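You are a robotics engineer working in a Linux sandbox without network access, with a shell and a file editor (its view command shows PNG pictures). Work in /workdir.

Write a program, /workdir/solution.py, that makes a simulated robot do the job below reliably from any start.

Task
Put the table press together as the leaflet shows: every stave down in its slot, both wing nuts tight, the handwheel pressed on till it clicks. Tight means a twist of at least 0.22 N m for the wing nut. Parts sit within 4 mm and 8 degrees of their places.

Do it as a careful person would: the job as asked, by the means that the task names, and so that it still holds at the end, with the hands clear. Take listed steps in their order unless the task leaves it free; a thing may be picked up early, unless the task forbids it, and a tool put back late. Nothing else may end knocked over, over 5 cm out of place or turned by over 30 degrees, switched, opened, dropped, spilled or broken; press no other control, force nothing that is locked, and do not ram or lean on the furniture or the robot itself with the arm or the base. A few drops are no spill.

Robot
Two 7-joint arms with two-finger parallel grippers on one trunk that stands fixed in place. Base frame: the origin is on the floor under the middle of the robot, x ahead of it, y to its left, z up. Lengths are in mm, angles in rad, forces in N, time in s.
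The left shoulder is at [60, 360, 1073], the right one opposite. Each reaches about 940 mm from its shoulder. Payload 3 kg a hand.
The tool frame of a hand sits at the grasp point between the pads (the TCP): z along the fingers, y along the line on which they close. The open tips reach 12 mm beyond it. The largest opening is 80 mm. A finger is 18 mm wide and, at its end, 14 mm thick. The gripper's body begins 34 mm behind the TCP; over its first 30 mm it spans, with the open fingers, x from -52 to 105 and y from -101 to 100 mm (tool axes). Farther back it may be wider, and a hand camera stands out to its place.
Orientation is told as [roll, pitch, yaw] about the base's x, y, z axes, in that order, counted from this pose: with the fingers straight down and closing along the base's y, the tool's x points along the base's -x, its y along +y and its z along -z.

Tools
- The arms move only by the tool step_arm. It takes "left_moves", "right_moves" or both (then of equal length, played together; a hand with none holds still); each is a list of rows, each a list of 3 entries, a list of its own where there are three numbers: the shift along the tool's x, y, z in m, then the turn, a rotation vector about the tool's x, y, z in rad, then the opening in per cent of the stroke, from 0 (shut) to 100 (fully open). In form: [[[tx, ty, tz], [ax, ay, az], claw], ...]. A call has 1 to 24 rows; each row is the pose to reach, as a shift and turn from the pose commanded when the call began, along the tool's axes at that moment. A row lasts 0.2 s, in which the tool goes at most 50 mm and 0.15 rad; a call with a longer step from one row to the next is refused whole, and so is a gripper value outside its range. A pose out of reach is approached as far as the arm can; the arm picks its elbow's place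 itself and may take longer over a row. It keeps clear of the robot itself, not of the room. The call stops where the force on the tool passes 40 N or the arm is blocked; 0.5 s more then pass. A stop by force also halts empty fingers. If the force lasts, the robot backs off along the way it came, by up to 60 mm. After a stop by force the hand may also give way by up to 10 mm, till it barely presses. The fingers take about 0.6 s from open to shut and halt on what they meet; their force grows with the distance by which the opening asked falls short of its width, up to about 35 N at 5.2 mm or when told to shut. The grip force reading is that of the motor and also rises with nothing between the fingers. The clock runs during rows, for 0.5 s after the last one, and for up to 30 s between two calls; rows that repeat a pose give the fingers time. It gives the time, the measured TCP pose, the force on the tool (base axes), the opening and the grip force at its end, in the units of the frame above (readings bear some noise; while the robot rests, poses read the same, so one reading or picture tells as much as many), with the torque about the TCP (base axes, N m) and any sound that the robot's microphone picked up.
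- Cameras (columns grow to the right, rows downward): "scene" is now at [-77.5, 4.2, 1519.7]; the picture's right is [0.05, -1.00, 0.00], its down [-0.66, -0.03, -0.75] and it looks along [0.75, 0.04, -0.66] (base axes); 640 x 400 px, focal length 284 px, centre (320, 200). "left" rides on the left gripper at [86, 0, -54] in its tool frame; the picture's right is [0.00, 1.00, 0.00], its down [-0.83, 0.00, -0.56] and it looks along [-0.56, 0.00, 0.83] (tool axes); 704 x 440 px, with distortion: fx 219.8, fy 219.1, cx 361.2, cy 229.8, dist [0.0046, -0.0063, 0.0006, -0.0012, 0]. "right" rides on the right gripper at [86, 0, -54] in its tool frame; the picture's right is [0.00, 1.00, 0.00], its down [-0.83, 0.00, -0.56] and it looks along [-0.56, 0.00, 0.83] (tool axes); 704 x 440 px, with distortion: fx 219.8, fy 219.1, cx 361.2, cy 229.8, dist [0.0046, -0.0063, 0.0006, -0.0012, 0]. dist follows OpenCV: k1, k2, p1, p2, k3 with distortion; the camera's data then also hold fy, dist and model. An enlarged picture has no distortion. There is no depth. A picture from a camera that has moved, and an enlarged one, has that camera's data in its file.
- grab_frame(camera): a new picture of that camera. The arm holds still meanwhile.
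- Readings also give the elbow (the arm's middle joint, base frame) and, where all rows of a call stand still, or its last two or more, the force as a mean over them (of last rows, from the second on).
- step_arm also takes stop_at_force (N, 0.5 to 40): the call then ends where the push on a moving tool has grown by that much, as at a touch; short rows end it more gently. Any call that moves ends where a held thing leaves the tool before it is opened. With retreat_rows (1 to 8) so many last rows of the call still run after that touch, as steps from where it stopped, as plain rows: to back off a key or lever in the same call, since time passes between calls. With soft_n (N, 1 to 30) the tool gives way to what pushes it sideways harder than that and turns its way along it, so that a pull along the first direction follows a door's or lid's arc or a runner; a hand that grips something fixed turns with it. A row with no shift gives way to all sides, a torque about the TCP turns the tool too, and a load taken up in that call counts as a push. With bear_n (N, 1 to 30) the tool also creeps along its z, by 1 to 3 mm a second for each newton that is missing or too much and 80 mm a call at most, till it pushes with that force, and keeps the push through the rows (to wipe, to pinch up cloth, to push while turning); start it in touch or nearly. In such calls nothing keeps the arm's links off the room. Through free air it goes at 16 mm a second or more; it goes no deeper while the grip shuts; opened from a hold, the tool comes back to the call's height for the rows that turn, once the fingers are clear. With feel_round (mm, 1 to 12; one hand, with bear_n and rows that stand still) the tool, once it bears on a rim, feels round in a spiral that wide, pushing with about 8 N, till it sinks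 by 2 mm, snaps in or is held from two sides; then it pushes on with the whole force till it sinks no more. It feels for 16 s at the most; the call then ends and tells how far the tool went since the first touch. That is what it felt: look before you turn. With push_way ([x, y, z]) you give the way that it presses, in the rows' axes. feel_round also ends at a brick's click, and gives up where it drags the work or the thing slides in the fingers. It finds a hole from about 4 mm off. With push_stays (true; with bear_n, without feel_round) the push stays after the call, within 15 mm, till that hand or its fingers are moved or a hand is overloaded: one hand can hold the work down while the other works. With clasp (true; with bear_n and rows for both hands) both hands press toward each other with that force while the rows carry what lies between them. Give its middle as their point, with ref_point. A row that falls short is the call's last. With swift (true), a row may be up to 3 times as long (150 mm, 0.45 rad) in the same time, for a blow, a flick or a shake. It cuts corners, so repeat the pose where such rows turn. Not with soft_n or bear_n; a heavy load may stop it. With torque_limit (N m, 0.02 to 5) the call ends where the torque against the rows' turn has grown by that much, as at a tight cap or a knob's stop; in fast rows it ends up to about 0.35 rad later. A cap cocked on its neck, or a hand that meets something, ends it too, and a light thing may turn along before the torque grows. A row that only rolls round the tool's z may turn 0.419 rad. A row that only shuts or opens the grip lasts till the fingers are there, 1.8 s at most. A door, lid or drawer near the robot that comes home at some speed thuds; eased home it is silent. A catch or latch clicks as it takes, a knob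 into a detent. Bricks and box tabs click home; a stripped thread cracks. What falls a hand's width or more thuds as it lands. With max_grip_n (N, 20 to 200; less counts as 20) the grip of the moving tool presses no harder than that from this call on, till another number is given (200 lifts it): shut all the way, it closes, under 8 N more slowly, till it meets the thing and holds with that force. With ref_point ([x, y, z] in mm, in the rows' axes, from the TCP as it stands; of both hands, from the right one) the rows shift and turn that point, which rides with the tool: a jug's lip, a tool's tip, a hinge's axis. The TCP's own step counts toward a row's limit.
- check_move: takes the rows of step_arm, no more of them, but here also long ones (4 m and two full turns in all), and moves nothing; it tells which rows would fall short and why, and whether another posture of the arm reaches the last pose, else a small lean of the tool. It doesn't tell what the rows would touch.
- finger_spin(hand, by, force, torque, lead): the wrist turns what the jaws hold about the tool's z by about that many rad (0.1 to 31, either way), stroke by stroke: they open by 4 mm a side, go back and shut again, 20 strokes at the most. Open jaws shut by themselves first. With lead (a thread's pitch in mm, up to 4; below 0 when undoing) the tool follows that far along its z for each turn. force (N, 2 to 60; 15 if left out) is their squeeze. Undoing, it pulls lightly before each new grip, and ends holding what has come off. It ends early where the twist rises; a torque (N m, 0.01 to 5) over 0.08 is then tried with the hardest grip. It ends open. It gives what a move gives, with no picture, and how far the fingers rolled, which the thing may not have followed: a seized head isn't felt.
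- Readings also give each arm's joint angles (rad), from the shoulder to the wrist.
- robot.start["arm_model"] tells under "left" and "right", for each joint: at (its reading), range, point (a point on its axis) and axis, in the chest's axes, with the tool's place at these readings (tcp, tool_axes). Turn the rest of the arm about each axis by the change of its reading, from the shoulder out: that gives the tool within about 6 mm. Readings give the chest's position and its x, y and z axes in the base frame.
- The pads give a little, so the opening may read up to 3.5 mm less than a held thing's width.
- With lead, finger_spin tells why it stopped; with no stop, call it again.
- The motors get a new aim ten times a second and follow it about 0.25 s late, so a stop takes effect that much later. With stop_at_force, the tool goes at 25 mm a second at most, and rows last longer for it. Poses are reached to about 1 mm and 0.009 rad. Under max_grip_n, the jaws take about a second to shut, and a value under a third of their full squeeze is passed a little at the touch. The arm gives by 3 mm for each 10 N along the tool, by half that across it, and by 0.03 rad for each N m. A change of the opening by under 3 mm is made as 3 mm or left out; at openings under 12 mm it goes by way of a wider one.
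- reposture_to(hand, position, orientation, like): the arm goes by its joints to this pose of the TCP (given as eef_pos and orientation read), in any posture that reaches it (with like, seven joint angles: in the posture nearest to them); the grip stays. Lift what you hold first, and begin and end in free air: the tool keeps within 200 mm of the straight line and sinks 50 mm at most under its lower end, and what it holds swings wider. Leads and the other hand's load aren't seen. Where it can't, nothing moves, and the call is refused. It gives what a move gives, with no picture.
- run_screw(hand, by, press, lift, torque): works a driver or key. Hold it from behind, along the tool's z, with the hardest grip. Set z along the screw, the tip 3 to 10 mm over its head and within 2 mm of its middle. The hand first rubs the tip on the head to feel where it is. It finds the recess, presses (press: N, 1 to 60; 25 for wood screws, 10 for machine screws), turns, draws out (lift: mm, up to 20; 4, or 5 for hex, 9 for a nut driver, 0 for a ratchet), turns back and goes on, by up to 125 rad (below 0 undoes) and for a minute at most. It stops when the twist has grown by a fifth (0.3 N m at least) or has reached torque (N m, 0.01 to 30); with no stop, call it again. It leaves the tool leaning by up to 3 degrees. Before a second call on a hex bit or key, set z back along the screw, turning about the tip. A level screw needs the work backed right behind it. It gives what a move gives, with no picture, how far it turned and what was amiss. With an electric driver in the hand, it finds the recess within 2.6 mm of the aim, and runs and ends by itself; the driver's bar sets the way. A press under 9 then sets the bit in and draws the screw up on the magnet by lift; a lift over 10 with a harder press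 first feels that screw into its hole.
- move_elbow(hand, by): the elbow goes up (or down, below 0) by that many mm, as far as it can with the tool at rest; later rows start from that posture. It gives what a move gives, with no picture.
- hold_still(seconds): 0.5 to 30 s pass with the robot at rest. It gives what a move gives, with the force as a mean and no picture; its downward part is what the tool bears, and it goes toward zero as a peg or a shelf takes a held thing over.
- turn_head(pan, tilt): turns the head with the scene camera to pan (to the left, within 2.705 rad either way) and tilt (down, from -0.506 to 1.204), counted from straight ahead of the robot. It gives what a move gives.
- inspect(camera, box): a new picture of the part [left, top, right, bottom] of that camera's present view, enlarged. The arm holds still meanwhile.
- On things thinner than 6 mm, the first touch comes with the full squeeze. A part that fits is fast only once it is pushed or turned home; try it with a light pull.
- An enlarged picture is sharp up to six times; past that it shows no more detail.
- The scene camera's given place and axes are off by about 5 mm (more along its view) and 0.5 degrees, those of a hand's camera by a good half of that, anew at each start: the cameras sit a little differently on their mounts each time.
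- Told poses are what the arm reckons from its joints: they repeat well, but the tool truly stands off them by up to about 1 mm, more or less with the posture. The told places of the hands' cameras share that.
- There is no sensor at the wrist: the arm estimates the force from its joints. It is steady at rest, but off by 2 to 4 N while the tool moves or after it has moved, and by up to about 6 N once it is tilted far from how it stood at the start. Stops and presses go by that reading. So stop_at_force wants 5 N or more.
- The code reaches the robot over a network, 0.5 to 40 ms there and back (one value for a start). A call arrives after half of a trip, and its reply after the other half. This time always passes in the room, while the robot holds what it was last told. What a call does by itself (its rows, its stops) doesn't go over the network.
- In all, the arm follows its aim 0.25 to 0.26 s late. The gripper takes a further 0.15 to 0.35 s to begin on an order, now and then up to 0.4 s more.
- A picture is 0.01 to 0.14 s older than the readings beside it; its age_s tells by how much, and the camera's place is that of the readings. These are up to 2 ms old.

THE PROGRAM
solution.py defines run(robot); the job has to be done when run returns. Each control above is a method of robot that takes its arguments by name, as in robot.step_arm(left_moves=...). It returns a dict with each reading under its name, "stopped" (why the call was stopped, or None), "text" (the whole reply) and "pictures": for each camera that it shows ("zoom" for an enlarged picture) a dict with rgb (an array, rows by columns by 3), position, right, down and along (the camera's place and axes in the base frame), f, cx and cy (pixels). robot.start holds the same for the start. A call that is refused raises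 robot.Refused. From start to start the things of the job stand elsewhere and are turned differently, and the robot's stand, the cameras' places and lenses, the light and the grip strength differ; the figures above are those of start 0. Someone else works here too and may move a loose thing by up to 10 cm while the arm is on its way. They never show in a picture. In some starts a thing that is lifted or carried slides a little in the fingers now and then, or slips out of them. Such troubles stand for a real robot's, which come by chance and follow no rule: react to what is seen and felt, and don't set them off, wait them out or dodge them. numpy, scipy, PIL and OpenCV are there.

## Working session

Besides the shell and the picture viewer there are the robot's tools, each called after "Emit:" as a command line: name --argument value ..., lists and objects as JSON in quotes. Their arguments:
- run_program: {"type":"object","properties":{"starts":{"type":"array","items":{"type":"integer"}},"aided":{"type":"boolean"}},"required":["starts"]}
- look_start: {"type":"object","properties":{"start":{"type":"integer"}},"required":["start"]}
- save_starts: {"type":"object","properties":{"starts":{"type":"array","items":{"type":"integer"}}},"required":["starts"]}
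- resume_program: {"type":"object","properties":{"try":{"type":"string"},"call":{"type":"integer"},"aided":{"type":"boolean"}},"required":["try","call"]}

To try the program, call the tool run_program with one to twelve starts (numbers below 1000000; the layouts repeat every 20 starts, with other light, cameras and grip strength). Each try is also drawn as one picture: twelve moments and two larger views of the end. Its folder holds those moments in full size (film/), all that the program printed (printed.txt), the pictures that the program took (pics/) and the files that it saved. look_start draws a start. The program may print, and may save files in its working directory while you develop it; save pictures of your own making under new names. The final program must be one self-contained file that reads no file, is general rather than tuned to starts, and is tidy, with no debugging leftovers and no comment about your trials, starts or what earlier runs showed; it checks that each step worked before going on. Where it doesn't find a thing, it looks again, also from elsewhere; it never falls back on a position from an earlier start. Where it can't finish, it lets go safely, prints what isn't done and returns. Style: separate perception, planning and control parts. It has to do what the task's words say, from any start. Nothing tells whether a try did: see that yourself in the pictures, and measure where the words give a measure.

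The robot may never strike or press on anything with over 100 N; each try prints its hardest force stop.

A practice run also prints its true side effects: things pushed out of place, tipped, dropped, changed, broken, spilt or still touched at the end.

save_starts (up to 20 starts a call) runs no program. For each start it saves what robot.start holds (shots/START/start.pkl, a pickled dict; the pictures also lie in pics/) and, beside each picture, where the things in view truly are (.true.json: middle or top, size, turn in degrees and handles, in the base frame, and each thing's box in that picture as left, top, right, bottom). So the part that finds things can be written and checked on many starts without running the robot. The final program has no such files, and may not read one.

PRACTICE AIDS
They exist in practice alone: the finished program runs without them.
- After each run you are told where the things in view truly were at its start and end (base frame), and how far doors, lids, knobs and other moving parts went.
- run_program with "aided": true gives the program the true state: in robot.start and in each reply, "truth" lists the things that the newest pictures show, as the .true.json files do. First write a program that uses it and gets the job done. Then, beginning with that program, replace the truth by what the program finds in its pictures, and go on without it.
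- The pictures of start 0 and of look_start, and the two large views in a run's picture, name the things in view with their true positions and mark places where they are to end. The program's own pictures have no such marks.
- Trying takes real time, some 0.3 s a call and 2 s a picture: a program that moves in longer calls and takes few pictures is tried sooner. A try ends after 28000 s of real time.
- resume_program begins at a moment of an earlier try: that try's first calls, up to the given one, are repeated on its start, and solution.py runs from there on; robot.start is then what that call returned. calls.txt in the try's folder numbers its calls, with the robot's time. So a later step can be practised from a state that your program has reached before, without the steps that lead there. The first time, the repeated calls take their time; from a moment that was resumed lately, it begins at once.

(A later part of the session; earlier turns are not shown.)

```bash
cd /workdir; cat src/e_job.py
```

```text
# =============================================================================
# The job: the leaflet's steps, each one checked before the next
# =============================================================================

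STRIPS = [((560, 1020), (y - 190, y + 190)) for y in (-380, 0, 380)]
SEEN, SEEN_AFAR = 0.55, 0.42
SMALL = (STAVE, WASHER, NUT)
ATTEMPTS = 6

STAVE_TOP = SLOT_FLOOR + 2 * STAVE_HALF[2]
BEAM_TOP = POST_SHOULDER + BEAM_HIGH - BEAM_LOW
SIDES = (("left", POST_Y), ("right", -POST_Y))
STEPS = [
    ("the strainer plate", PLATE, upright(z=PLATE_FLOOR)),
    *((f"the stave at {bearing} degrees", STAVE, slot_place(bearing))
      for bearing in (0, 30, -30, 60, -60, -90, 90, 120, -120, 150, -150, 180)),
    ("the hoop", HOOP, upright(z=STAVE_TOP - HOOP_LEDGE)),
    ("the press head", HEAD, upright(z=POST_SHOULDER - BEAM_LOW)),
    *((f"the {side} washer", WASHER, upright(0, y, BEAM_TOP)) for side, y in SIDES),
    *((f"the {side} wing nut", NUT, upright(0, y, BEAM_TOP + WASHER_HEIGHT)) for side, y in SIDES),
    ("the handwheel", WHEEL, upright(z=POST_SHOULDER - BEAM_LOW + SPINDLE_TOP - WHEEL_SOCKET)),
]


def sits_in(part, seat):
    """Whether a part is down in a seat.  A wing nut may be anywhere on its thread; the wheel must have clicked."""
    offset = (part.at - seat)[:3, 3]
    return (np.hypot(*offset[:2]) < 4 and abs(offset[2]) < (THREAD_LENGTH + 4 if part.shape is NUT else 3.2)
            and not part.toppled and (part.shape is not WHEEL or bool(part.holder)))


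class Scout:
    """Points the cameras, and keeps the bench up to date with what they show."""

    def __init__(self, body, bench):
        self.body, self.bench, self.things = body, bench, bench.things

    def use(self, side):
        return self.body.use(side, self.things)

    def face(self, side, target, distance, yaw=0, elevation=60):
        """Brings a hand's camera to look at a point from this distance; the angles are in degrees."""
        tool = vantage(Room(self.things), side, target, distance, yaw * DEG, elevation * DEG)
        if tool is None:
            raise Setback(f"the {side} hand can't get a view")
        arm = self.use(side)
        arm.opening = 80.0
        arm.travel(self.things, tool)
        return arm

    def scene_looks(self):
        self.use(None)
        return [(self.body.look(np.array([[x0, (y0 + y1) / 2, TABLE], [x1, (y0 + y1) / 2, TABLE + 140]]), self.things),
                 ((x0, x1), (y0, y1))) for (x0, x1), (y0, y1) in STRIPS]

    def hand_looks(self):
        looks = []
        for area in STRIPS:
            middle = np.r_[np.mean(area, 1), TABLE]
            arm = self.face("left" if middle[1] > 0 else "right", middle, 430)
            looks.append((arm.look(np.array(list(product(*area, [TABLE]))), self.things), area))
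        return looks

    def look_around(self, middle, half, distance):
        """Views of what lies within so many mm of a point: from three sides, and from the scene camera."""
        corners, views = middle + np.array(list(product((-half, half), (-half, half), (0, 30)))), []
        for yaw in (-70, 0, 70):
            side = "left" if middle[1] > 0.5 * distance * math.sin(yaw * DEG) else "right"
            with suppress(Setback):
                views.append(self.face(side, middle, distance, yaw).look(corners, self.things))
        self.use(None)
        return views + [self.body.look(corners, self.things)]

    def locate(self, thing, looks):
        """Searches the whole table for a thing: with the scene camera, then with the hands'."""
        found = find(thing, looks)[0]
        if found.support < SEEN_AFAR and self.things:
            found = find(thing, self.hand_looks())[0]
        if found.support < SEEN_AFAR:
            raise Setback(f"the {thing.shape.name} isn't to be seen")
        return found.at

    def survey(self):
        """Finds everything on the table, and calibrates the cameras."""
        bench = self.bench
        for arm in self.body.arms.values():
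            arm.move(PARKS[arm.side])
        looks = self.scene_looks()
        for shape in (BASE, RACK, BOARD, HOOP, WHEEL, PLATE, HEAD):
            bench.add(shape, self.locate(Thing(shape.joined(STOCK.get(shape, [])), np.eye(4)), looks))
        behind = ((bench.base.place[0] + 130, bench.base.place[0] + 390), (-260, 260))
        view = self.body.look(np.array(list(product(*behind, (TABLE, TABLE + 300)))), self.things)
        found = find(Thing(LEAFLET, np.eye(4)), [(view, behind)])[0]
        if found.support > 0.3:
            bench.add(LEAFLET, found.at)
        for side, way in (("right", -1), ("left", 1)):
            self.calibrate(side, way)
            arm = self.face(side, bench.base.place + (0, 250 * way, 0), 430)
            for thing in bench.loose():
                if (thing.place - bench.base.place)[1] * way > 0:
                    self.sight(arm, thing, 16)

    def calibrate(self, side, way):
        """Measures the base, and how this hand's camera and the scene camera sit on their mounts."""
        base, views = self.bench.base, []
        corners = carry(base.at, np.array(list(product((-110, 110), (-130, 130), [50]))))
        for yaw, elevation in ((0, 55), (-70 * way, 60), (20 * way, 42)):
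            arm = self.face(side, base.place + 50 * UP, 300, yaw, elevation)
            views.append(arm.look(corners, self.things))
        guess = Thing(BASE, base.at, includes=(base,))
        at, arm.mount = calibrate(views, guess, arm.look(Thing(PADS, arm.tool).surroundings(10), []))
        if min(match([view], replace(guess, at=at), (1, 1, 1, 0.005, 0.005, 0.005)).support for view in views) < SEEN:
            raise Setback("the base can't be measured")
        change = level(at) @ inverse(level(base.at))
        for thing in self.things:
            thing.at = change @ thing.at
        base.at = at
        told = camera_pose(self.body.lenses["scene"])
        self.body.scene_mount = inverse(told) @ change @ told @ self.body.scene_mount

    def glance(self, arm, thing, span):
        """The best match for a thing within a span of where it is expected."""
        whole = self.bench.whole(thing)
        spin = 0.005 if thing.shape.symmetry == ROUND else 0.55 if thing.shape is WHEEL else 0.1
        view = arm.look(whole.surroundings(span + 8), self.things)
        return match([view], whole, (span, span, 1, 0.005, 0.005, spin), pose(thing.place))

    def sight(self, arm, thing, span):
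        """Measures a thing that is within a span of where it is expected; tells if it is."""
        found = self.glance(arm, thing, span)
        if found.support >= SEEN:
            self.bench.put(thing, found.at)
        return found.support >= SEEN

    def free_seats(self, thing):
        """Poses in which a fallen part may have ended up in the press or the rack."""
        seats = [self.bench.base.at @ place for _, shape, place in STEPS if shape is thing.shape]
        if thing.shape is NUT:
            seats = [raised(at, THREAD_LENGTH / 2) for seat in seats for at in spun(seat, 12)[:6]]
        if thing.shape is STAVE:
            seats += empty_slots(others(self.things, thing))
        rivals = others(self.bench.all(thing.shape), thing)
        return [at for at in seats if all(gap_between(at, other.at) > 12 for other in rivals)]

    def recover(self, thing, guess, half):
        """Searches round a guessed pose for a part that may lie anyhow, then from nearer; tells if it is found."""
        for span, distance, least in ((half, 340, SEEN_AFAR), (12, 150 + 2 * thing.shape.radius, SEEN)):
            middle = carry(guess, thing.shape.centre)
            middle[2] = min(middle[2], TABLE + 30 if span > 50 else math.inf)
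            likely = [at for at in [guess, *self.free_seats(thing)]
                      if np.abs(carry(at, thing.shape.centre) - middle)[:2].max() < span]
            found = find_fallen(thing, self.look_around(middle, span + thing.shape.radius + 10, distance),
                                [(x - span, x + span) for x in middle[:2]], likely)
            if found.support < least:
                return False
            guess = found.at
        thing.at = guess
        return True

    def clues(self, thing, looks):
        """Poses round which a fallen part may be, with spans: where it was lost, and whatever looks like it."""
        yield thing.at, 130
        yield from ((found.at, 45) for found in find(thing, looks)[:2])
        yield from ((found.at, 45) for found in find(thing, self.hand_looks())[:2])

    def take_stock(self, missed=None):
        """Looks the table over, and finds the things again that aren't where they were."""
        looks = self.scene_looks()
        for thing in sorted(self.bench.loose(), key=lambda thing: thing.astray):
            whole = self.bench.whole(thing)
            views = [view for view, area in looks if area[1][0] <= thing.place[1] < area[1][1]]
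            if thing.shape in SMALL or thing.shape in GRIPS and (thing.astray or thing.toppled):
                if not any(self.recover(thing, *clue) for clue in self.clues(thing, looks)):
                    raise Setback(f"the {thing.shape.name} is lost")
            elif thing is missed or thing.astray or match(views, whole, (5, 5, 2, 0.01, 0.01, 0.05)).support < SEEN_AFAR:
                thing.astray = True
                self.bench.put(thing, self.locate(whole, looks))
            thing.astray = False

    def measure_load(self, arm, margin):
        """Sees how the part sits in the fingers; gives the view, and whether the part was clear in it."""
        load = arm.load
        load.thing.at = arm.tool @ load.grip
        view = arm.look(load.thing.surroundings(margin), self.things)
        found = match_held(view, load.thing, arm.tool)
        if found.support >= SEEN_AFAR:
            load.grip, load.thing.at = inverse(arm.tool) @ found.at, found.at
        return view, found.support >= SEEN_AFAR

    def check_seat(self, arm, thing, seat):
        """Measures a part that was put into a seat; tells how far above that it is."""
        thing.at = pose(seat[:3, 3], level(thing.at)[:3, :3])
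        arm.travel(self.things, backed_off(Room(self.things), arm.side, arm.aim, arm.opening))
        view = arm.look(thing.surroundings(20), self.things)

        def higher(by, spans):
            return match([view], Thing(thing.shape, raised(thing.at, by), includes=(thing,)), spans)

        if thing.shape is NUT:
            found = higher(THREAD_LENGTH / 2, (1.2, 1.2, 7, 0.02, 0.02, 1.6))
        else:
            found = higher(0, (3, 3, 3, 0.04, 0.04, 0.03))
            proud = higher(10, (3, 3, 12, 0.1, 0.1, 0.03)) if found.support < 0.85 else found
            found = proud if proud.support > found.support + 0.1 else found
        if found.support < SEEN:
            thing.holder, thing.astray = None, True
            raise Setback(f"the {thing.shape.name} isn't seen in its place")
        thing.at, thing.astray = found.at, False
        return (found.at - seat)[2, 3]


class Job:
    """Puts the parts in, one after the other."""

    def __init__(self, robot):
        self.body, self.bench = Body(robot), Bench()
        self.scout, self.things = Scout(self.body, self.bench), self.bench.things
        self.done = {}

    def approach(self, transfer):
        """Goes to just above a part, with two looks on the way; tells whether it is where the plan took it to be."""
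        arm, thing, before = self.scout.use(transfer.side), transfer.thing, transfer.thing.at
        sought = thing.holder or thing
        above = raised(transfer.start @ transfer.grip.tool, 40)
        arm.opening = transfer.grip.opening
        arm.travel(self.things, backed_off(Room(others(self.things, thing)), arm.side, above, arm.opening))
        if self.scout.sight(arm, sought, 8):
            after = shifted(before, thing.place - before[:3, 3]) if thing.shape is WHEEL else thing.at
            if gap_between(before, after) > 3.5 or angle_between(before, after) > 0.05:
                return False
            transfer.start = after @ inverse(before) @ transfer.start
            arm.move(raised(transfer.start @ transfer.grip.tool, 40), pace=0.6)
            found = self.scout.glance(arm, sought, 3)
            if found.support >= SEEN_AFAR or found.count < 25:
                return True
            arm.rise(30)
        self.scout.take_stock(missed=sought)
        return False

    def take(self, transfer):
        """Grasps a part, and lifts it or drags it to its goal; gives the arm."""
        arm, thing = self.body.arms[transfer.side], transfer.thing
        tool = transfer.start @ transfer.grip.tool
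        arm.grasp(thing, tool, transfer.grip)
        thing.holder = None
        if transfer.dragged:
            arm.move(shifted(tool, (transfer.goal.at - transfer.start)[:3, 3] * (1, 1, 0)), pace=0.2)
            arm.release()
            arm.rise(45)
        else:
            arm.move(raised(tool, 20), pace=0.15)
            arm.move(raised(tool, lift_of(thing)), pace=0.6)
        return arm

    def hover(self, arm, goals, goal):
        """Carries the load to above a goal, or above a better one if it has slid in the fingers; gives that goal."""
        load = arm.load
        for _ in range(ATTEMPTS):
            if not goal:
                grip = Grip(inverse(load.grip), load.opening, load.width)
                goal = best_goal(Room(others(self.things, load.thing)), arm.side, grip, goals)[0]
            if not goal:
                break
            before = load.grip
            arm.travel(self.things, raised(goal.at, goal.drop) @ inverse(load.grip))
            if not self.scout.measure_load(arm, 22)[1] and goal.entry and load.thing.shape is not STAVE:
                break
            if gap_between(before, load.grip) < 4.5 and angle_between(before, load.grip) < 0.06:
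                arm.move(raised(goal.at, goal.drop) @ inverse(load.grip), pace=0.4)
                return goal
            goal = None
        raise Setback(f"the {load.thing.shape.name} sits badly in the fingers")

    def put_in(self, arm, holder, goals, goal):
        """Puts the load, which hovers over a goal, into the base or the rack; lets go, and looks at it."""
        thing = arm.load.thing
        for attempt, pecks in enumerate(PECKS):
            if attempt:
                arm.rise(goal.drop - goal.entry - 3)
                goal = self.hover(arm, goals, goal)
            arm.move(raised(goal.at, goal.entry + 9) @ inverse(arm.load.grip), pace=0.4)
            seen = match([self.scout.measure_load(arm, 45)[0]], holder, (1.5, 1.5, 1, 0.004, 0.004, 0.006))
            aimed = goal.moved(seen.at @ inverse(holder.at)) if seen.support > 0.65 and seen.count > 60 else goal
            if arm.insert(aimed, pecks):
                break
        else:
            raise Setback(f"the {thing.shape.name} doesn't go in")
        if thing.shape is WHEEL:
            if not arm.press_till_click():
                raise Setback("the handwheel doesn't click")
            thing.holder = holder
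        nudge, opening = None, None
        if goal.lean:
            nudge, opening, _ = nudge_pose(Room(others(self.things, thing)), arm.side, arm.tool, aimed, 0)
            if nudge is None:
                raise Setback("there is no room to stand the stave up")
        arm.release(opening)
        thing.at, thing.astray = goal.rest, not thing.holder
        if goal.lean:
            arm.move(nudge, pace=0.08)
        arm.rise(40)
        if thing.astray:
            self.scout.check_seat(arm, thing, goal.rest)

    def put_aside(self, arm, goals, goal=None):
        """Puts the load into the rack or onto the table."""
        thing, goal = arm.load.thing, self.hover(arm, goals, goal)
        if goal.entry:
            rack = self.bench.one(RACK)
            self.put_in(arm, rack, goals, goal)
            seats = [seat for seat in (rack.at @ place for place in RACK_PLACES) if sits_in(thing, seat)]
            if seats:
                thing.at, thing.holder = seats[0], rack
        else:
            arm.sink(goal.drop + 25)
            arm.release()
            thing.at = goal.rest
            arm.rise(40)

    def fit(self, parts, seat):
        """Brings one of these like parts into its seat in the press; gives that part."""
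        base, goals = self.bench.base, goals_for(parts[0].shape, seat)
        for _ in range(2 * ATTEMPTS):
            parts = sorted(parts, key=lambda part: gap_between(part.at, base.at))
            transfer = plan_next(self.things, [part for part in parts if not part.holder][:1] or parts, goals)
            if not transfer:
                raise Setback(f"no arm can bring the {parts[0].shape.name} to its place")
            if not self.approach(transfer):
                continue
            arm = self.take(transfer)
            if transfer.goals is goals:
                self.put_in(arm, base, goals, self.hover(arm, goals, transfer.goal))
                return transfer.thing
            if not transfer.dragged:
                self.put_aside(arm, transfer.goals, transfer.goal)
        raise Setback(f"the {parts[0].shape.name} keeps getting away")

    def run_down(self, nut, seat, room, height):
        """Cranks a wing nut down its stud from this height; gives the arm."""
        centre = seat[:3, 3] + 10.5 * UP
        posture = plan_posture(room, np.arange(-120, 121, 30) * DEG, lambda lean, yaw: [
            beside_hub(centre, lean, yaw, bearing) for bearing in np.arange(0, 360, 45) * DEG], 0)
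        if not posture:
            raise Setback("no hand can go round the wing nut")
        side, lean, yaw = posture
        poses = [beside_hub(centre + UP * max(height - turns * THREAD_LEAD, 0), lean, yaw,
                            yaw_of(nut.at) + math.pi / 2 - 2 * math.pi * turns)
                 for turns in np.arange(0, THREAD_LENGTH / THREAD_LEAD + 2.5, 1 / 24)]
        arm = self.scout.use(side)
        arm.opening = 0.0
        arm.travel(self.things, raised(poses[0], 35))
        arm.crank(poses)
        return arm

    def twist_home(self, nut, seat, room):
        """One stroke on a wing nut that is down; gives the arm, and whether the nut got tight."""
        def stroke(lean, yaw, step=15):
            return [leaning(seat[:3, 3] + 6 * UP, lean, yaw - k * DEG) for k in range(0, 91, step)]

        posture = plan_posture(room, yaw_of(nut.at) - 15 * DEG + np.array([0, math.pi]), stroke, FORK_OPENING + 5)
        if not posture:
            raise Setback("no hand can twist the wing nut")
        arm, poses = self.scout.use(posture[0]), stroke(*posture[1:], 5)
        arm.opening = FORK_OPENING
        arm.travel(self.things, raised(poses[0], 40))
        return arm, arm.twist(poses, seat[:3, 3])

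    def tighten(self, nut, seat):
        """Runs a wing nut down and twists it, till it is seen to be down and felt to be tight."""
        room, height = Room(others(self.things, nut, *self.bench.all(WASHER))), THREAD_LENGTH
        for _ in range(3):
            height = self.scout.check_seat(self.run_down(nut, seat, room, height), nut, seat)
            for _ in range(3 if height < 3 else 0):
                arm, tight = self.twist_home(nut, seat, room)
                height = self.scout.check_seat(arm, nut, seat)
                if tight and height < 3:
                    return
        raise Setback("the wing nut doesn't get tight")

    def install(self, name, shape, place):
        """One step of the leaflet."""
        seat, spare = self.bench.base.at @ place, others(self.bench.all(shape), *self.done.values())
        part = next((part for part in spare if sits_in(part, seat)), None) or self.fit(spare, seat)
        if not sits_in(part, seat):
            raise Setback(f"{name} isn't down")
        part.holder = self.bench.base
        if shape is NUT:
            self.tighten(part, seat)
        self.done[name] = part

    def free_hands(self):
        """Takes the hands up out of the work; what one of them holds is put aside."""
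        for arm in self.body.arms.values():
            if arm.load and not arm.holding:
                arm.load.thing.astray = True
                arm.release()
            if not arm.parked:
                arm.rise(45)
            if arm.load:
                self.put_aside(arm, righting_goals(self.things, arm.load.thing))

    def persist(self, action, regroup):
        """Does something; after a setback, it frees the hands, regroups and tries again."""
        for attempt in range(ATTEMPTS):
            try:
                if attempt:
                    self.free_hands()
                    regroup()
                return action()
            except Setback as setback:
                trouble = setback
        raise trouble

    def withdraw(self):
        """Leaves both hands empty and parked; a part that can't be put aside is lowered where it is."""
        with suppress(Setback):
            self.free_hands()
        for arm in self.body.arms.values():
            if arm.load:
                with suppress(Setback):
                    arm.sink(arm.tool[2, 3] - TABLE)
                arm.release()
                arm.rise(45)
        self.scout.use(None)

    def run(self):
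        try:
            self.persist(self.scout.survey, self.things.clear)
            for step in STEPS:
                self.persist(partial(self.install, *step), self.scout.take_stock)
        except Setback as trouble:
            print(f"Stopped, because {trouble}.")
            print("Not done:", ", ".join(name for name, *_ in STEPS if name not in self.done))
        try:
            self.withdraw()
        except Setback as trouble:
            print(f"The hands aren't parked, because {trouble}.")


def run(robot):
    Job(robot).run()
```

```bash
cd /workdir; cat src/b_perception.py
```

```text
# =============================================================================
# Perception: models are laid over enlarged pictures, edge on edge
# =============================================================================

CAMERA_IN_TOOL = pose((86, 0, -54), Rotation.from_matrix(
    np.c_[(0, 1, 0), (-0.8268, 0, -0.5625), (-0.5625, 0, 0.8268)]).as_matrix())
ANGLE_BINS = 8


def camera_pose(picture):
    axes = np.c_[picture["right"], picture["down"], picture["along"]]
    return pose(picture["position"], Rotation.from_matrix(axes).as_matrix())


def direction_bins(runs):
    return np.round(np.arctan2(runs[..., 1], runs[..., 0]) * ANGLE_BINS / math.pi).astype(int) % ANGLE_BINS


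class View:
    """A picture, the place of its camera, and the things that may hide others in it."""

    def __init__(self, picture, mount, screens):
        self.told = camera_pose(picture)
        self.at = self.told @ mount
        self.focal = picture["f"]
        self.centre = np.array([picture["cx"], picture["cy"]]) - 0.5
        self.image = cv2.GaussianBlur(picture["rgb"].astype(np.float32), (0, 0), 1.0)
        self.size = np.array(self.image.shape[1::-1])
        self.screens = screens
        self.spreads = {}

    def project(self, points):
        local = (points - self.at[:3, 3]) @ self.at[:3, :3]
        return local[..., :2] / np.maximum(local[..., 2:], 1.0) * self.focal + self.centre

    def holds(self, pixels, border=4):
        return ((pixels > border) & (pixels < self.size - border)).all(-1)

    def pixels_per_mm(self, point):
        return self.focal / max((point - self.at[:3, 3]) @ self.at[:3, 2], 1.0)

    def unhidden(self, points, things):
        eye = self.at[:3, 3]
        free = np.ones(len(points), bool)
        for thing in things:
            back = inverse(thing.at)
            free &= ~thing.shape.hides(carry(back, points), carry(back, eye))
        return free

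    def screens_of(self, thing):
        return [other for other in self.screens if not other.astray and other not in (thing, *thing.includes)]

    def edges_of(self, thing, at, alone=False):
        """Points and directions of the edges that the camera would see with the thing at this pose."""
        points, ways, rods = np.split(thing.shape.edges, [3, 6], 1)
        points, ways = carry(at, points), ways @ at[:3, :3].T
        points = points + rods * unit(np.cross(ways, points - self.at[:3, 3]))
        keep = self.holds(self.project(points)) | alone
        points, ways = points[keep], ways[keep]
        keep = self.unhidden(points, [Thing(thing.shape, at)] + ([] if alone else self.screens_of(thing)))
        return points[keep], ways[keep]

    @cached_property
    def slopes(self):
        """For each of several directions, how clearly an edge runs that way at each pixel."""
        dx, dy = (cv2.Sobel(self.image, cv2.CV_32F, k, 1 - k) / 4 for k in (1, 0))
        xx, yy, xy = (dx * dx).sum(2), (dy * dy).sum(2), (dx * dy).sum(2)
        power = np.hypot(xx - yy, 2 * xy) + 1e-6
        clear = power / (power + self.faint ** 2 * 4)
        angles = np.arange(ANGLE_BINS) * 2 * math.pi / ANGLE_BINS
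        return [clear * np.maximum(((yy - xx) * math.cos(a) - 2 * xy * math.sin(a)) / power, 0) ** 3
                for a in angles]

    def overlook(self, things):
        """Wipes out the slopes that these things account for."""
        for thing in things:
            points, ways = self.edges_of(thing, thing.at)
            strokes = self.project(points[:, None] + ways[:, None] * [[-6], [6]])
            bins = direction_bins(strokes[:, 1] - strokes[:, 0])
            width = int(np.clip(2.6 * self.pixels_per_mm(thing.place), 3, 15))
            for k, slope in enumerate(self.slopes):
                alike = strokes[np.abs(wrap(bins - k, ANGLE_BINS)) <= 1]
                cv2.polylines(slope, list(alike.round().astype(np.int32)), False, 0, width)
        self.spreads = {}

    @cached_property
    def faint(self):
        """The step in colour over two pixels below which an edge is lost in the grain."""
        steps = np.linalg.norm(self.image[::3, 2::3] - self.image[::3, :-2:3], axis=2)
        return max(1.5, 2.0 * float(np.percentile(steps, 35)))

    def likeness(self, pixels, runs, reach, shown=1.0):
        """For sets of pixels: how clearly edges run these ways within reach of them."""
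        size = 2 * int(reach) + 1
        if size not in self.spreads:
            disc = cv2.getStructuringElement(cv2.MORPH_ELLIPSE, (size, size))
            maps = np.stack([cv2.blur(cv2.dilate(m.astype(np.float32), disc), (size, size)) for m in self.slopes])
            self.spreads = dict(list(self.spreads.items())[-2:])
            self.spreads[size] = np.pad(maps - 0.5 * maps.mean(0), ((0, 0), (1, 1), (1, 1)))
        spots = np.clip(np.round(pixels).astype(int) + 1, 0, self.size + 1)
        return (self.spreads[size][direction_bins(runs), spots[..., 1], spots[..., 0]] * shown).mean(-1)

    def scores(self, thing, at, shifts, step, bare=None):
        """How well the thing fits the picture after each of these shifts, which lie a step apart."""
        points, ways = self.edges_of(thing, at, alone=True)
        every = math.ceil(len(points) / 90)
        points, ways = points[::every], ways[::every]
        pixels = self.project(points + shifts[:, None])
        spots = np.clip(pixels, 0, self.size).astype(int) // 4
        return self.likeness(pixels, self.project(points + ways) - self.project(points),
                             0.5 * step * min(self.pixels_per_mm(at[:3, 3]), 12),
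                             1.0 if bare is None else bare[spots[..., 1], spots[..., 0]])

    def on_table(self, pixels):
        rays = np.c_[(pixels - self.centre) / self.focal, np.ones(len(pixels))] @ self.at[:3, :3].T
        return self.at[:3, 3] + rays * (TABLE - self.at[2, 3]) / np.minimum(rays[:, 2:], -1e-3)

    def bare(self, things, every=4):
        """A small picture that tells where none of these things is seen."""
        grid = np.stack(np.meshgrid(*(np.arange(0, n + every, every) for n in self.size)), -1)
        free = self.unhidden(self.on_table(grid.reshape(-1, 2)), things).reshape(grid.shape[:2])
        return cv2.erode(free.astype(np.uint8), np.ones((3, 3), np.uint8))

    def nearest_edges(self, pixels, along, reach):
        """How far to the side of each pixel the likeliest edge lies, and how strong that is."""
        across = np.c_[-along[:, 1], along[:, 0]]
        steps = np.arange(-math.ceil(reach) - 1, math.ceil(reach) + 1.1, 0.5)
        profile = 0
        for k in (-2, 0, 2):
            spots = (pixels + k * along)[:, None] + steps[:, None] * across[:, None]
            profile += cv2.remap(self.image, spots.astype(np.float32), None, cv2.INTER_LINEAR,
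                                 borderMode=cv2.BORDER_REPLICATE) / 3
        rise = np.linalg.norm(profile[:, 2:] - profile[:, :-2], axis=2)
        before, here, after, steps = rise[:, :-2], rise[:, 1:-1], rise[:, 2:], steps[2:-2]
        peaks = (here >= after) & (here > before) & (here > self.faint / 2)
        merit = peaks * np.sqrt(here) * np.exp(-0.5 * (steps / (0.6 * reach)) ** 2)
        best = np.arange(len(pixels)), merit.argmax(1)
        bend = np.minimum(before[best] - 2 * here[best] + after[best], -1e-6)
        offset = steps[best[1]] + np.clip(0.25 * (before[best] - after[best]) / bend, -0.5, 0.5)
        return offset, here[best] * peaks[best] / self.faint


@dataclass
class Match:
    """A pose found for a thing; support is the share of its visible edge points that the picture bears out."""
    at: np.ndarray
    support: float = 0.0
    count: int = 0
    strain: float = 0.0


def moved(at, twist, frame):
    """The pose after a shift twist[:3] and a turn twist[3:], both in the given frame."""
    return frame @ pose(twist[:3], Rotation.from_rotvec(twist[3:]).as_matrix()) @ inverse(frame) @ at


def sweep(views, thing, frame, middle, spans, keep):
    """Tries a grid of twists around the middle one; gives the best few and the grid's half steps."""
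    at = moved(thing.at, middle, frame)
    sights = [(view, *view.edges_of(thing, at)) for view in views]
    sights = [sight for sight in sights if len(sight[1]) >= 8]
    if not sights:
        return [middle], np.zeros(6)
    arms = carry(inverse(frame), np.vstack([sight[1] for sight in sights])) - middle[:3]
    levers = np.r_[1, 1, 1, np.sqrt((arms ** 2).sum(1).mean() - (arms ** 2).mean(0))]
    step = 0.8
    while np.prod(2 * np.round(spans * levers / step) + 1) > 5000:
        step *= 1.15
    counts = np.round(spans * levers / step).astype(int)
    axes = [np.arange(-n, n + 1) * step / lever for n, lever in zip(counts, levers)]
    twists = middle + np.stack(np.meshgrid(*axes), -1).reshape(-1, 6)
    turns = frame[:3, :3] @ Rotation.from_rotvec(twists[:, 3:]).as_matrix()
    scores, best = 0, []
    for view, points, ways in sights:
        strokes = np.stack([points, points + ways])[:, ::math.ceil(len(points) / 160)]
        first, second = (view.project(ends @ turns.transpose(0, 2, 1) + carry(frame, twists[:, None, :3]))
                         for ends in carry(inverse(frame) @ thing.at @ inverse(at), strokes))
        reach = 0.5 * step * view.pixels_per_mm(points.mean(0))
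        scores += view.likeness(first, second - first, reach) * len(points) / len(arms)
    while len(best) < keep and scores.max() > -1:
        best.append(twists[scores.argmax()])
        scores[(np.abs(twists - best[-1]) * levers).max(1) < 2.5 * step] = -1
    return best, np.where(counts > 0, step / levers, 0) * (step > 1.6)


def edge_equations(view, thing, at, frame, reach_mm):
    """Edge offsets in pixels, their weights, and how they change with twists of the thing and the camera."""
    points, ways = view.edges_of(thing, at)
    if len(points) < 6:
        return np.zeros(0), np.zeros(0), np.zeros((0, 12))
    pixels = view.project(points)
    along = unit(view.project(points + ways) - pixels)
    reach = np.clip(reach_mm * view.pixels_per_mm(points.mean(0)), 2.0, 24.0)
    offsets, strength = view.nearest_edges(pixels, along, reach)
    weights = np.minimum(strength / 3, 1) / (1 + (offsets / (0.35 * reach)) ** 2) ** 2
    seen = carry(inverse(view.at), points)
    across = np.c_[-along[:, 1], along[:, 0]]
    pull = np.c_[across, -(across * seen[:, :2]).sum(1) / seen[:, 2]] * view.focal / seen[:, 2:]
    push = pull @ view.at[:3, :3].T @ frame[:3, :3]
    slopes = np.c_[push, np.cross(carry(inverse(frame), points), push), -pull, -np.cross(seen, pull)]
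    return offsets, weights, slopes


def refine(views, thing, frame, twist, spans, reaches=(2.0, 1.5, 1.2, 0.9, 0.7, 0.7)):
    """Draws the model's edges onto the pictures', against springs that hold it to the expected pose."""
    def equations(reach):
        at, pivot = moved(thing.at, twist, frame), shifted(frame, frame[:3, :3] @ twist[:3])
        return map(np.concatenate, zip(*(edge_equations(view, thing, at, pivot, reach) for view in views)))

    springs = np.diag((2 / spans) ** 2)
    for offsets, weights, slopes in map(equations, reaches):
        scaled = slopes[:, :6].T * weights / 4
        twist = twist + np.linalg.solve(scaled @ slopes[:, :6] + springs, scaled @ offsets - springs @ twist)
    _, weights, _ = equations(1.6)
    support = float(np.mean(np.minimum(weights / 0.5, 1))) if len(weights) else 0.0
    return Match(moved(thing.at, twist, frame), support, len(weights), float(((twist / spans) ** 2).sum()))


def match(views, thing, spans, frame=None, keep=3):
    """Finds the thing within these spans (3 shifts, 3 turns, in its own or the given frame) of its pose."""
    frame = thing.at if frame is None else frame
    spans = np.array(spans, float)
    starts, finer = sweep(views, thing, frame, np.zeros(6), spans, keep)
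    while finer.any():
        found = [sweep(views, thing, frame, start, finer, 1) for start in starts]
        starts, finer = [f[0][0] for f in found], found[0][1]
    matches = [refine(views, thing, frame, start, spans) for start in [np.zeros(6)] + starts]
    return max(matches, key=lambda m: (m.support - 0.04 * m.strain) * min(m.count, 0.8 * matches[0].count + 1))


def match_held(view, thing, tool):
    """The pose of a part in the fingers: where it was, unless the picture clearly shows that it has slid."""
    if thing.shape is STAVE and abs(thing.at[:3, 1] @ tool[:3, 1]) > 0.7:
        # Seen edge on, a stave shows how far it has slid along its length, and little else.
        frame, spans = pose(tool[:3, 3], thing.at[:3, :3]), np.array([0.3, 1.0, 1.0, 0.02, 0.003, 0.01])
        found, *slid = (refine([view], Thing(STAVE, thing.at @ upright(z=-by), includes=(thing,)), frame, np.zeros(6),
                               spans, (1.2, 0.9, 0.7, 0.7)) for by in (0, *np.arange(-9, 28, 1.5)))
        slid = max(slid, key=lambda m: (m.support - 0.5) * m.count)
        return slid if slid.support > found.support + 0.1 else found
    spin, swing = 0.01 if thing.shape.symmetry == ROUND else 0.08, min(12 / thing.shape.radius, 0.4)
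    found = match([view], thing, (3, 0.7, 3, 0.025, 0.06, spin), tool)
    for spans in ((14, 1, 20, 0.03, 0.35, spin), (5, 2, 7, swing, swing, swing)):
        slid = match([view], thing, spans, tool) if found.support < 0.8 else found
        found = slid if slid.support > found.support + 0.1 else found
    return found


def rests_of(shape, turns, *lies):
    """The poses in which a shape may rest on a level top: upright, or laid over by these rotations."""
    return [upright(yaw=yaw * DEG) @ (np.eye(4) if lie is None else shape.lying(lie))
            for lie in lies for yaw in turns]


RESTS = {shape.name: rests_of(shape, turns, None) for shape, turns in (
    (BASE, range(-15, 16, 5)), (RACK, range(-50, 51, 5)), (BOARD, range(-54, 55, 6)), (LEAFLET, range(-24, 25, 2)),
    (PLATE, [0]), (HOOP, [0]), (WASHER, [0]), (WHEEL, range(0, 60, 15)), (HEAD, range(0, 180, 5)),
    (NUT, range(0, 180, 15)), (STAVE, range(0, 180, 15)))}
RESTS[STAVE.name] += rests_of(STAVE, range(0, 180, 5), turn("x", 90 * DEG), turn("y", 90 * DEG))
RESTS[NUT.name] += rests_of(NUT, range(0, 360, 15), turn("x", 90 * DEG), turn("x", 124 * DEG))


def tiles_of(area, size):
    """The middles of the tiles, at most so wide, that cover an area; and the tiles' half sizes."""
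    marks = [np.linspace(a, b, 2 * math.ceil((b - a) / size) + 1) for a, b in area]
    return [np.array([x, y, TABLE]) for x, y in product(*(m[1::2] for m in marks))], [m[1] - m[0] for m in marks]


def search(view, thing, area, step=6.0):
    """Scores the places on an area of the bare table for a thing; gives the best of each tile and rest."""
    bare = view.bare(view.screens_of(thing))
    middles, halves = tiles_of(area, 130)
    shifts = np.stack(np.meshgrid(*(np.arange(-half, half, step) for half in halves), 0), -1).reshape(-1, 3)
    for middle, rest in product(middles, RESTS[thing.shape.name]):
        scale = view.pixels_per_mm(middle)
        if scale < 12 and view.holds(view.project(middle), -60 * scale):
            scores = view.scores(thing, shifted(rest, middle), shifts, step, bare)
            yield scores.max(), shifted(rest, middle + shifts[scores.argmax()]), [view]


def distinct(hits, thing, count, apart):
    """The best few hits that differ from one another, each as a thing at that pose and its views."""
    chosen = []
    for _, at, views in sorted(hits, key=lambda hit: -hit[0]):
        guess = Thing(thing.shape, at, includes=(thing, *thing.includes))
        if all(np.linalg.norm(guess.centre - other.centre) + 3 * apart * angle_between(at, other.at) > apart
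               for other, _ in chosen):
            chosen.append((guess, views))
        if len(chosen) == count:
            break
    return chosen


def find(thing, looks):
    """Matches, the best first, for a thing that may be anywhere on the areas that these views show."""
    hits = [hit for view, area in looks for hit in search(view, thing, area)]
    matches = [match(views, guess, (7, 7, 2, 0.01, 0.01, 0.1), pose(guess.centre), keep=1)
               for guess, views in distinct(hits, thing, 6, 20)]
    return sorted([Match(thing.at), *matches], key=lambda m: -m.support * m.count ** 0.5)


TIPS = Rotation.from_rotvec([np.zeros(3)] + [
    angle * DEG * turn("z", heading * DEG)[:, 0] for angle in (6, 12, 20, 30, 42, 56, 70) for heading in range(0, 360, 45)
]).as_matrix()


def landings(shape, things, middle, half, step):
    """How a part may lie on a tile with the things on it: at each spot, tipped so that its centre is lowest.

    Gives poses with the part's centre at the origin, each with the places for that centre.
    """
    count = math.ceil((half + shape.radius) / step) + 1
    marks = np.arange(-count, count + 1) * step
    grid = np.stack(np.meshgrid(marks, marks, 0, indexing="ij"), -1).reshape(-1, 3)
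    relief = np.max([np.full(len(grid), TABLE)] + [
        thing.place[2] + thing.shape.tops(carry(inverse(level(thing.at)), middle + grid), step / 2) for thing in things], 0)
    spots = np.flatnonzero(np.abs(grid).max(1) <= half)
    balls = shape.balls[::math.ceil(len(shape.balls) / 130)]
    for rest in RESTS[shape.name]:
        heading = turn("z", math.atan2(*(rest[1::-1, 2] + 0.01 * rest[1::-1, 0])))
        rotations = heading @ TIPS @ heading.T @ rest[:3, :3]
        heights = np.array([
            (relief[spots[:, None] + np.round(arms[:, :2] / step).astype(int) @ (len(marks), 1)]
             - arms[:, 2] + balls[:, 3]).max(1) for arms in (balls[:, :3] - shape.centre) @ rotations.transpose(0, 2, 1)])
        lowest = (heights + 0.3 * (np.arange(len(TIPS)) > 0)[:, None]).argmin(0)
        flat = TABLE + carry(rest, shape.centre)[2]
        for k, height, kept in [(k, heights[k], lowest == k) for k in np.unique(lowest)] + [
                (0, np.full(len(spots), flat), (lowest > 0) | (heights[0] > flat + 2))]:
            if kept.any():
                yield pose(-rotations[k] @ shape.centre, rotations[k]), np.c_[(middle + grid[spots])[:, :2], height][kept]


def find_fallen(thing, views, area, likely, step=4.0):
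    """The best match for a part that may lie anyhow on an area or on the things there, or at a likely pose."""
    known, hits = views[0].screens_of(thing), []
    for view in views:
        view.overlook(known)
    middles, halves = tiles_of(area, 100)
    for middle in middles:
        for at, places in landings(thing.shape, known, middle, max(halves), step):
            usual = np.median(places, 0)
            scores = sum(view.scores(thing, shifted(at, usual), places - usual, step) for view in views)
            hits.append((scores.max(), shifted(at, places[scores.argmax()]), views))
    swing = min(7 / thing.shape.radius, 0.35)
    guesses = distinct(hits, thing, 14, 12) + distinct([(0, at, views) for at in likely], thing, len(likely), 3)
    matches = [match(views, guess, (4, 4, 5, swing, swing, swing), pose(guess.centre), keep=1) for guess, _ in guesses]

    def merit(found):
        sights = [(view, *view.edges_of(thing, found.at)) for view in views]
        return sum(len(points) * view.likeness(view.project(points), view.project(points + ways) - view.project(points),
                                               0.8 * view.pixels_per_mm(points[0]))
                   for view, points, ways in sights if len(points)) / math.sqrt(found.count + 1) * found.support

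    return max(matches, key=merit)


def calibrate(views, thing, close_up):
    """The pose of a fixed thing that a hand's camera saw in several views, and how that camera sits on its mount.

    The close-up shows the hand's own pads.  The unknowns are twists: of the thing, of the mount,
    and for each view a small one for the arm's own error.
    """
    pads = Thing(PADS, close_up.told @ inverse(CAMERA_IN_TOOL))
    close_up.screens = []
    shift = (pads.at - match([close_up], pads, (8, 8, 8, 0.001, 0.001, 0.001)).at)[:3, 3] @ close_up.told[:3, :3]
    mount, wobbles = np.r_[shift, 0, 0, 0], np.zeros((len(views), 6))
    for view in views:
        view.at = view.told @ pose(shift)
    at = match(views[:1], thing, (36, 36, 3, 0.01, 0.01, 0.06)).at
    starts = [match([view], replace(thing, at=at), (7, 7, 4, 0.01, 0.01, 0.04)).at for view in views]
    springs = np.diag(np.r_[[10.0] * 3, 0.002, 0.002, 0.1, [3.0] * 3, [0.005] * 3,
                            np.tile([0.3] * 3 + [0.0007] * 3, len(views))] ** -2.0)
    for reach in (None, 1.5, 1.0, 0.7, 0.7, 0.7):
        close_up.at = moved(close_up.told, mount, close_up.told)
        offsets, weights, slopes = edge_equations(close_up, pads, pads.at, pads.at, 0.7)
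        blocks = [(offsets, weights / 4, np.pad(slopes[:, 6:], ((0, 0), (6, wobbles.size))))]
        for k, view in enumerate(views):
            view.at = moved(view.told, mount + wobbles[k], view.told)
            offsets, weights, slopes = edge_equations(view, thing, at if reach else starts[k], at, reach or 0.7)
            if not reach:
                gap = inverse(at) @ starts[k]
                offsets = offsets + slopes[:, :6] @ np.r_[gap[:3, 3], Rotation.from_matrix(gap[:3, :3]).as_rotvec()]
            blocks.append((offsets, weights, np.c_[slopes, np.kron(np.eye(len(views))[k], slopes[:, 6:])]))
        offsets, weights, slopes = map(np.concatenate, zip(*blocks))
        strain = np.r_[0, 0, 0, Rotation.from_matrix(at[:3, :3]).as_rotvec()[:2], 0, mount, wobbles.ravel()]
        scaled = slopes.T * weights / 4
        step = np.linalg.solve(scaled @ slopes + springs, scaled @ offsets - springs @ strain)
        at, mount, wobbles = moved(at, step[:6], at), mount + step[6:12], wobbles + step[12:].reshape(-1, 6)
    return at, moved(np.eye(4), mount, np.eye(4))


class Bench:
    """What stands on the table, as it was last seen."""

    def __init__(self):
        self.things = []

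    def all(self, shape):
        return [thing for thing in self.things if thing.shape is shape]

    def one(self, shape):
        return self.all(shape)[0]

    @property
    def base(self):
        return self.one(BASE)

    def loose(self):
        return [thing for thing in self.things if not thing.holder and thing.shape not in (BASE, LEAFLET)]

    def held_by(self, holder):
        return [thing for thing in self.things if thing.holder is holder]

    def add(self, shape, at):
        holder = Thing(shape, at)
        self.things += [holder] + [Thing(part, at @ place, holder) for part, place in STOCK.get(shape, ())]

    def put(self, thing, at):
        """Notes a thing's new pose; what it holds goes along."""
        change = at @ inverse(thing.at)
        for other in [thing, *self.held_by(thing)]:
            other.at = change @ other.at

    def whole(self, thing):
        """A rack or board together with the parts on it; any other thing by itself."""
        if thing.shape not in STOCK:
            return thing
        parts = self.held_by(thing)
        shape = thing.shape.joined([(part.shape, inverse(thing.at) @ part.at) for part in parts])
        return Thing(shape, thing.at, includes=(thing, *parts))
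```

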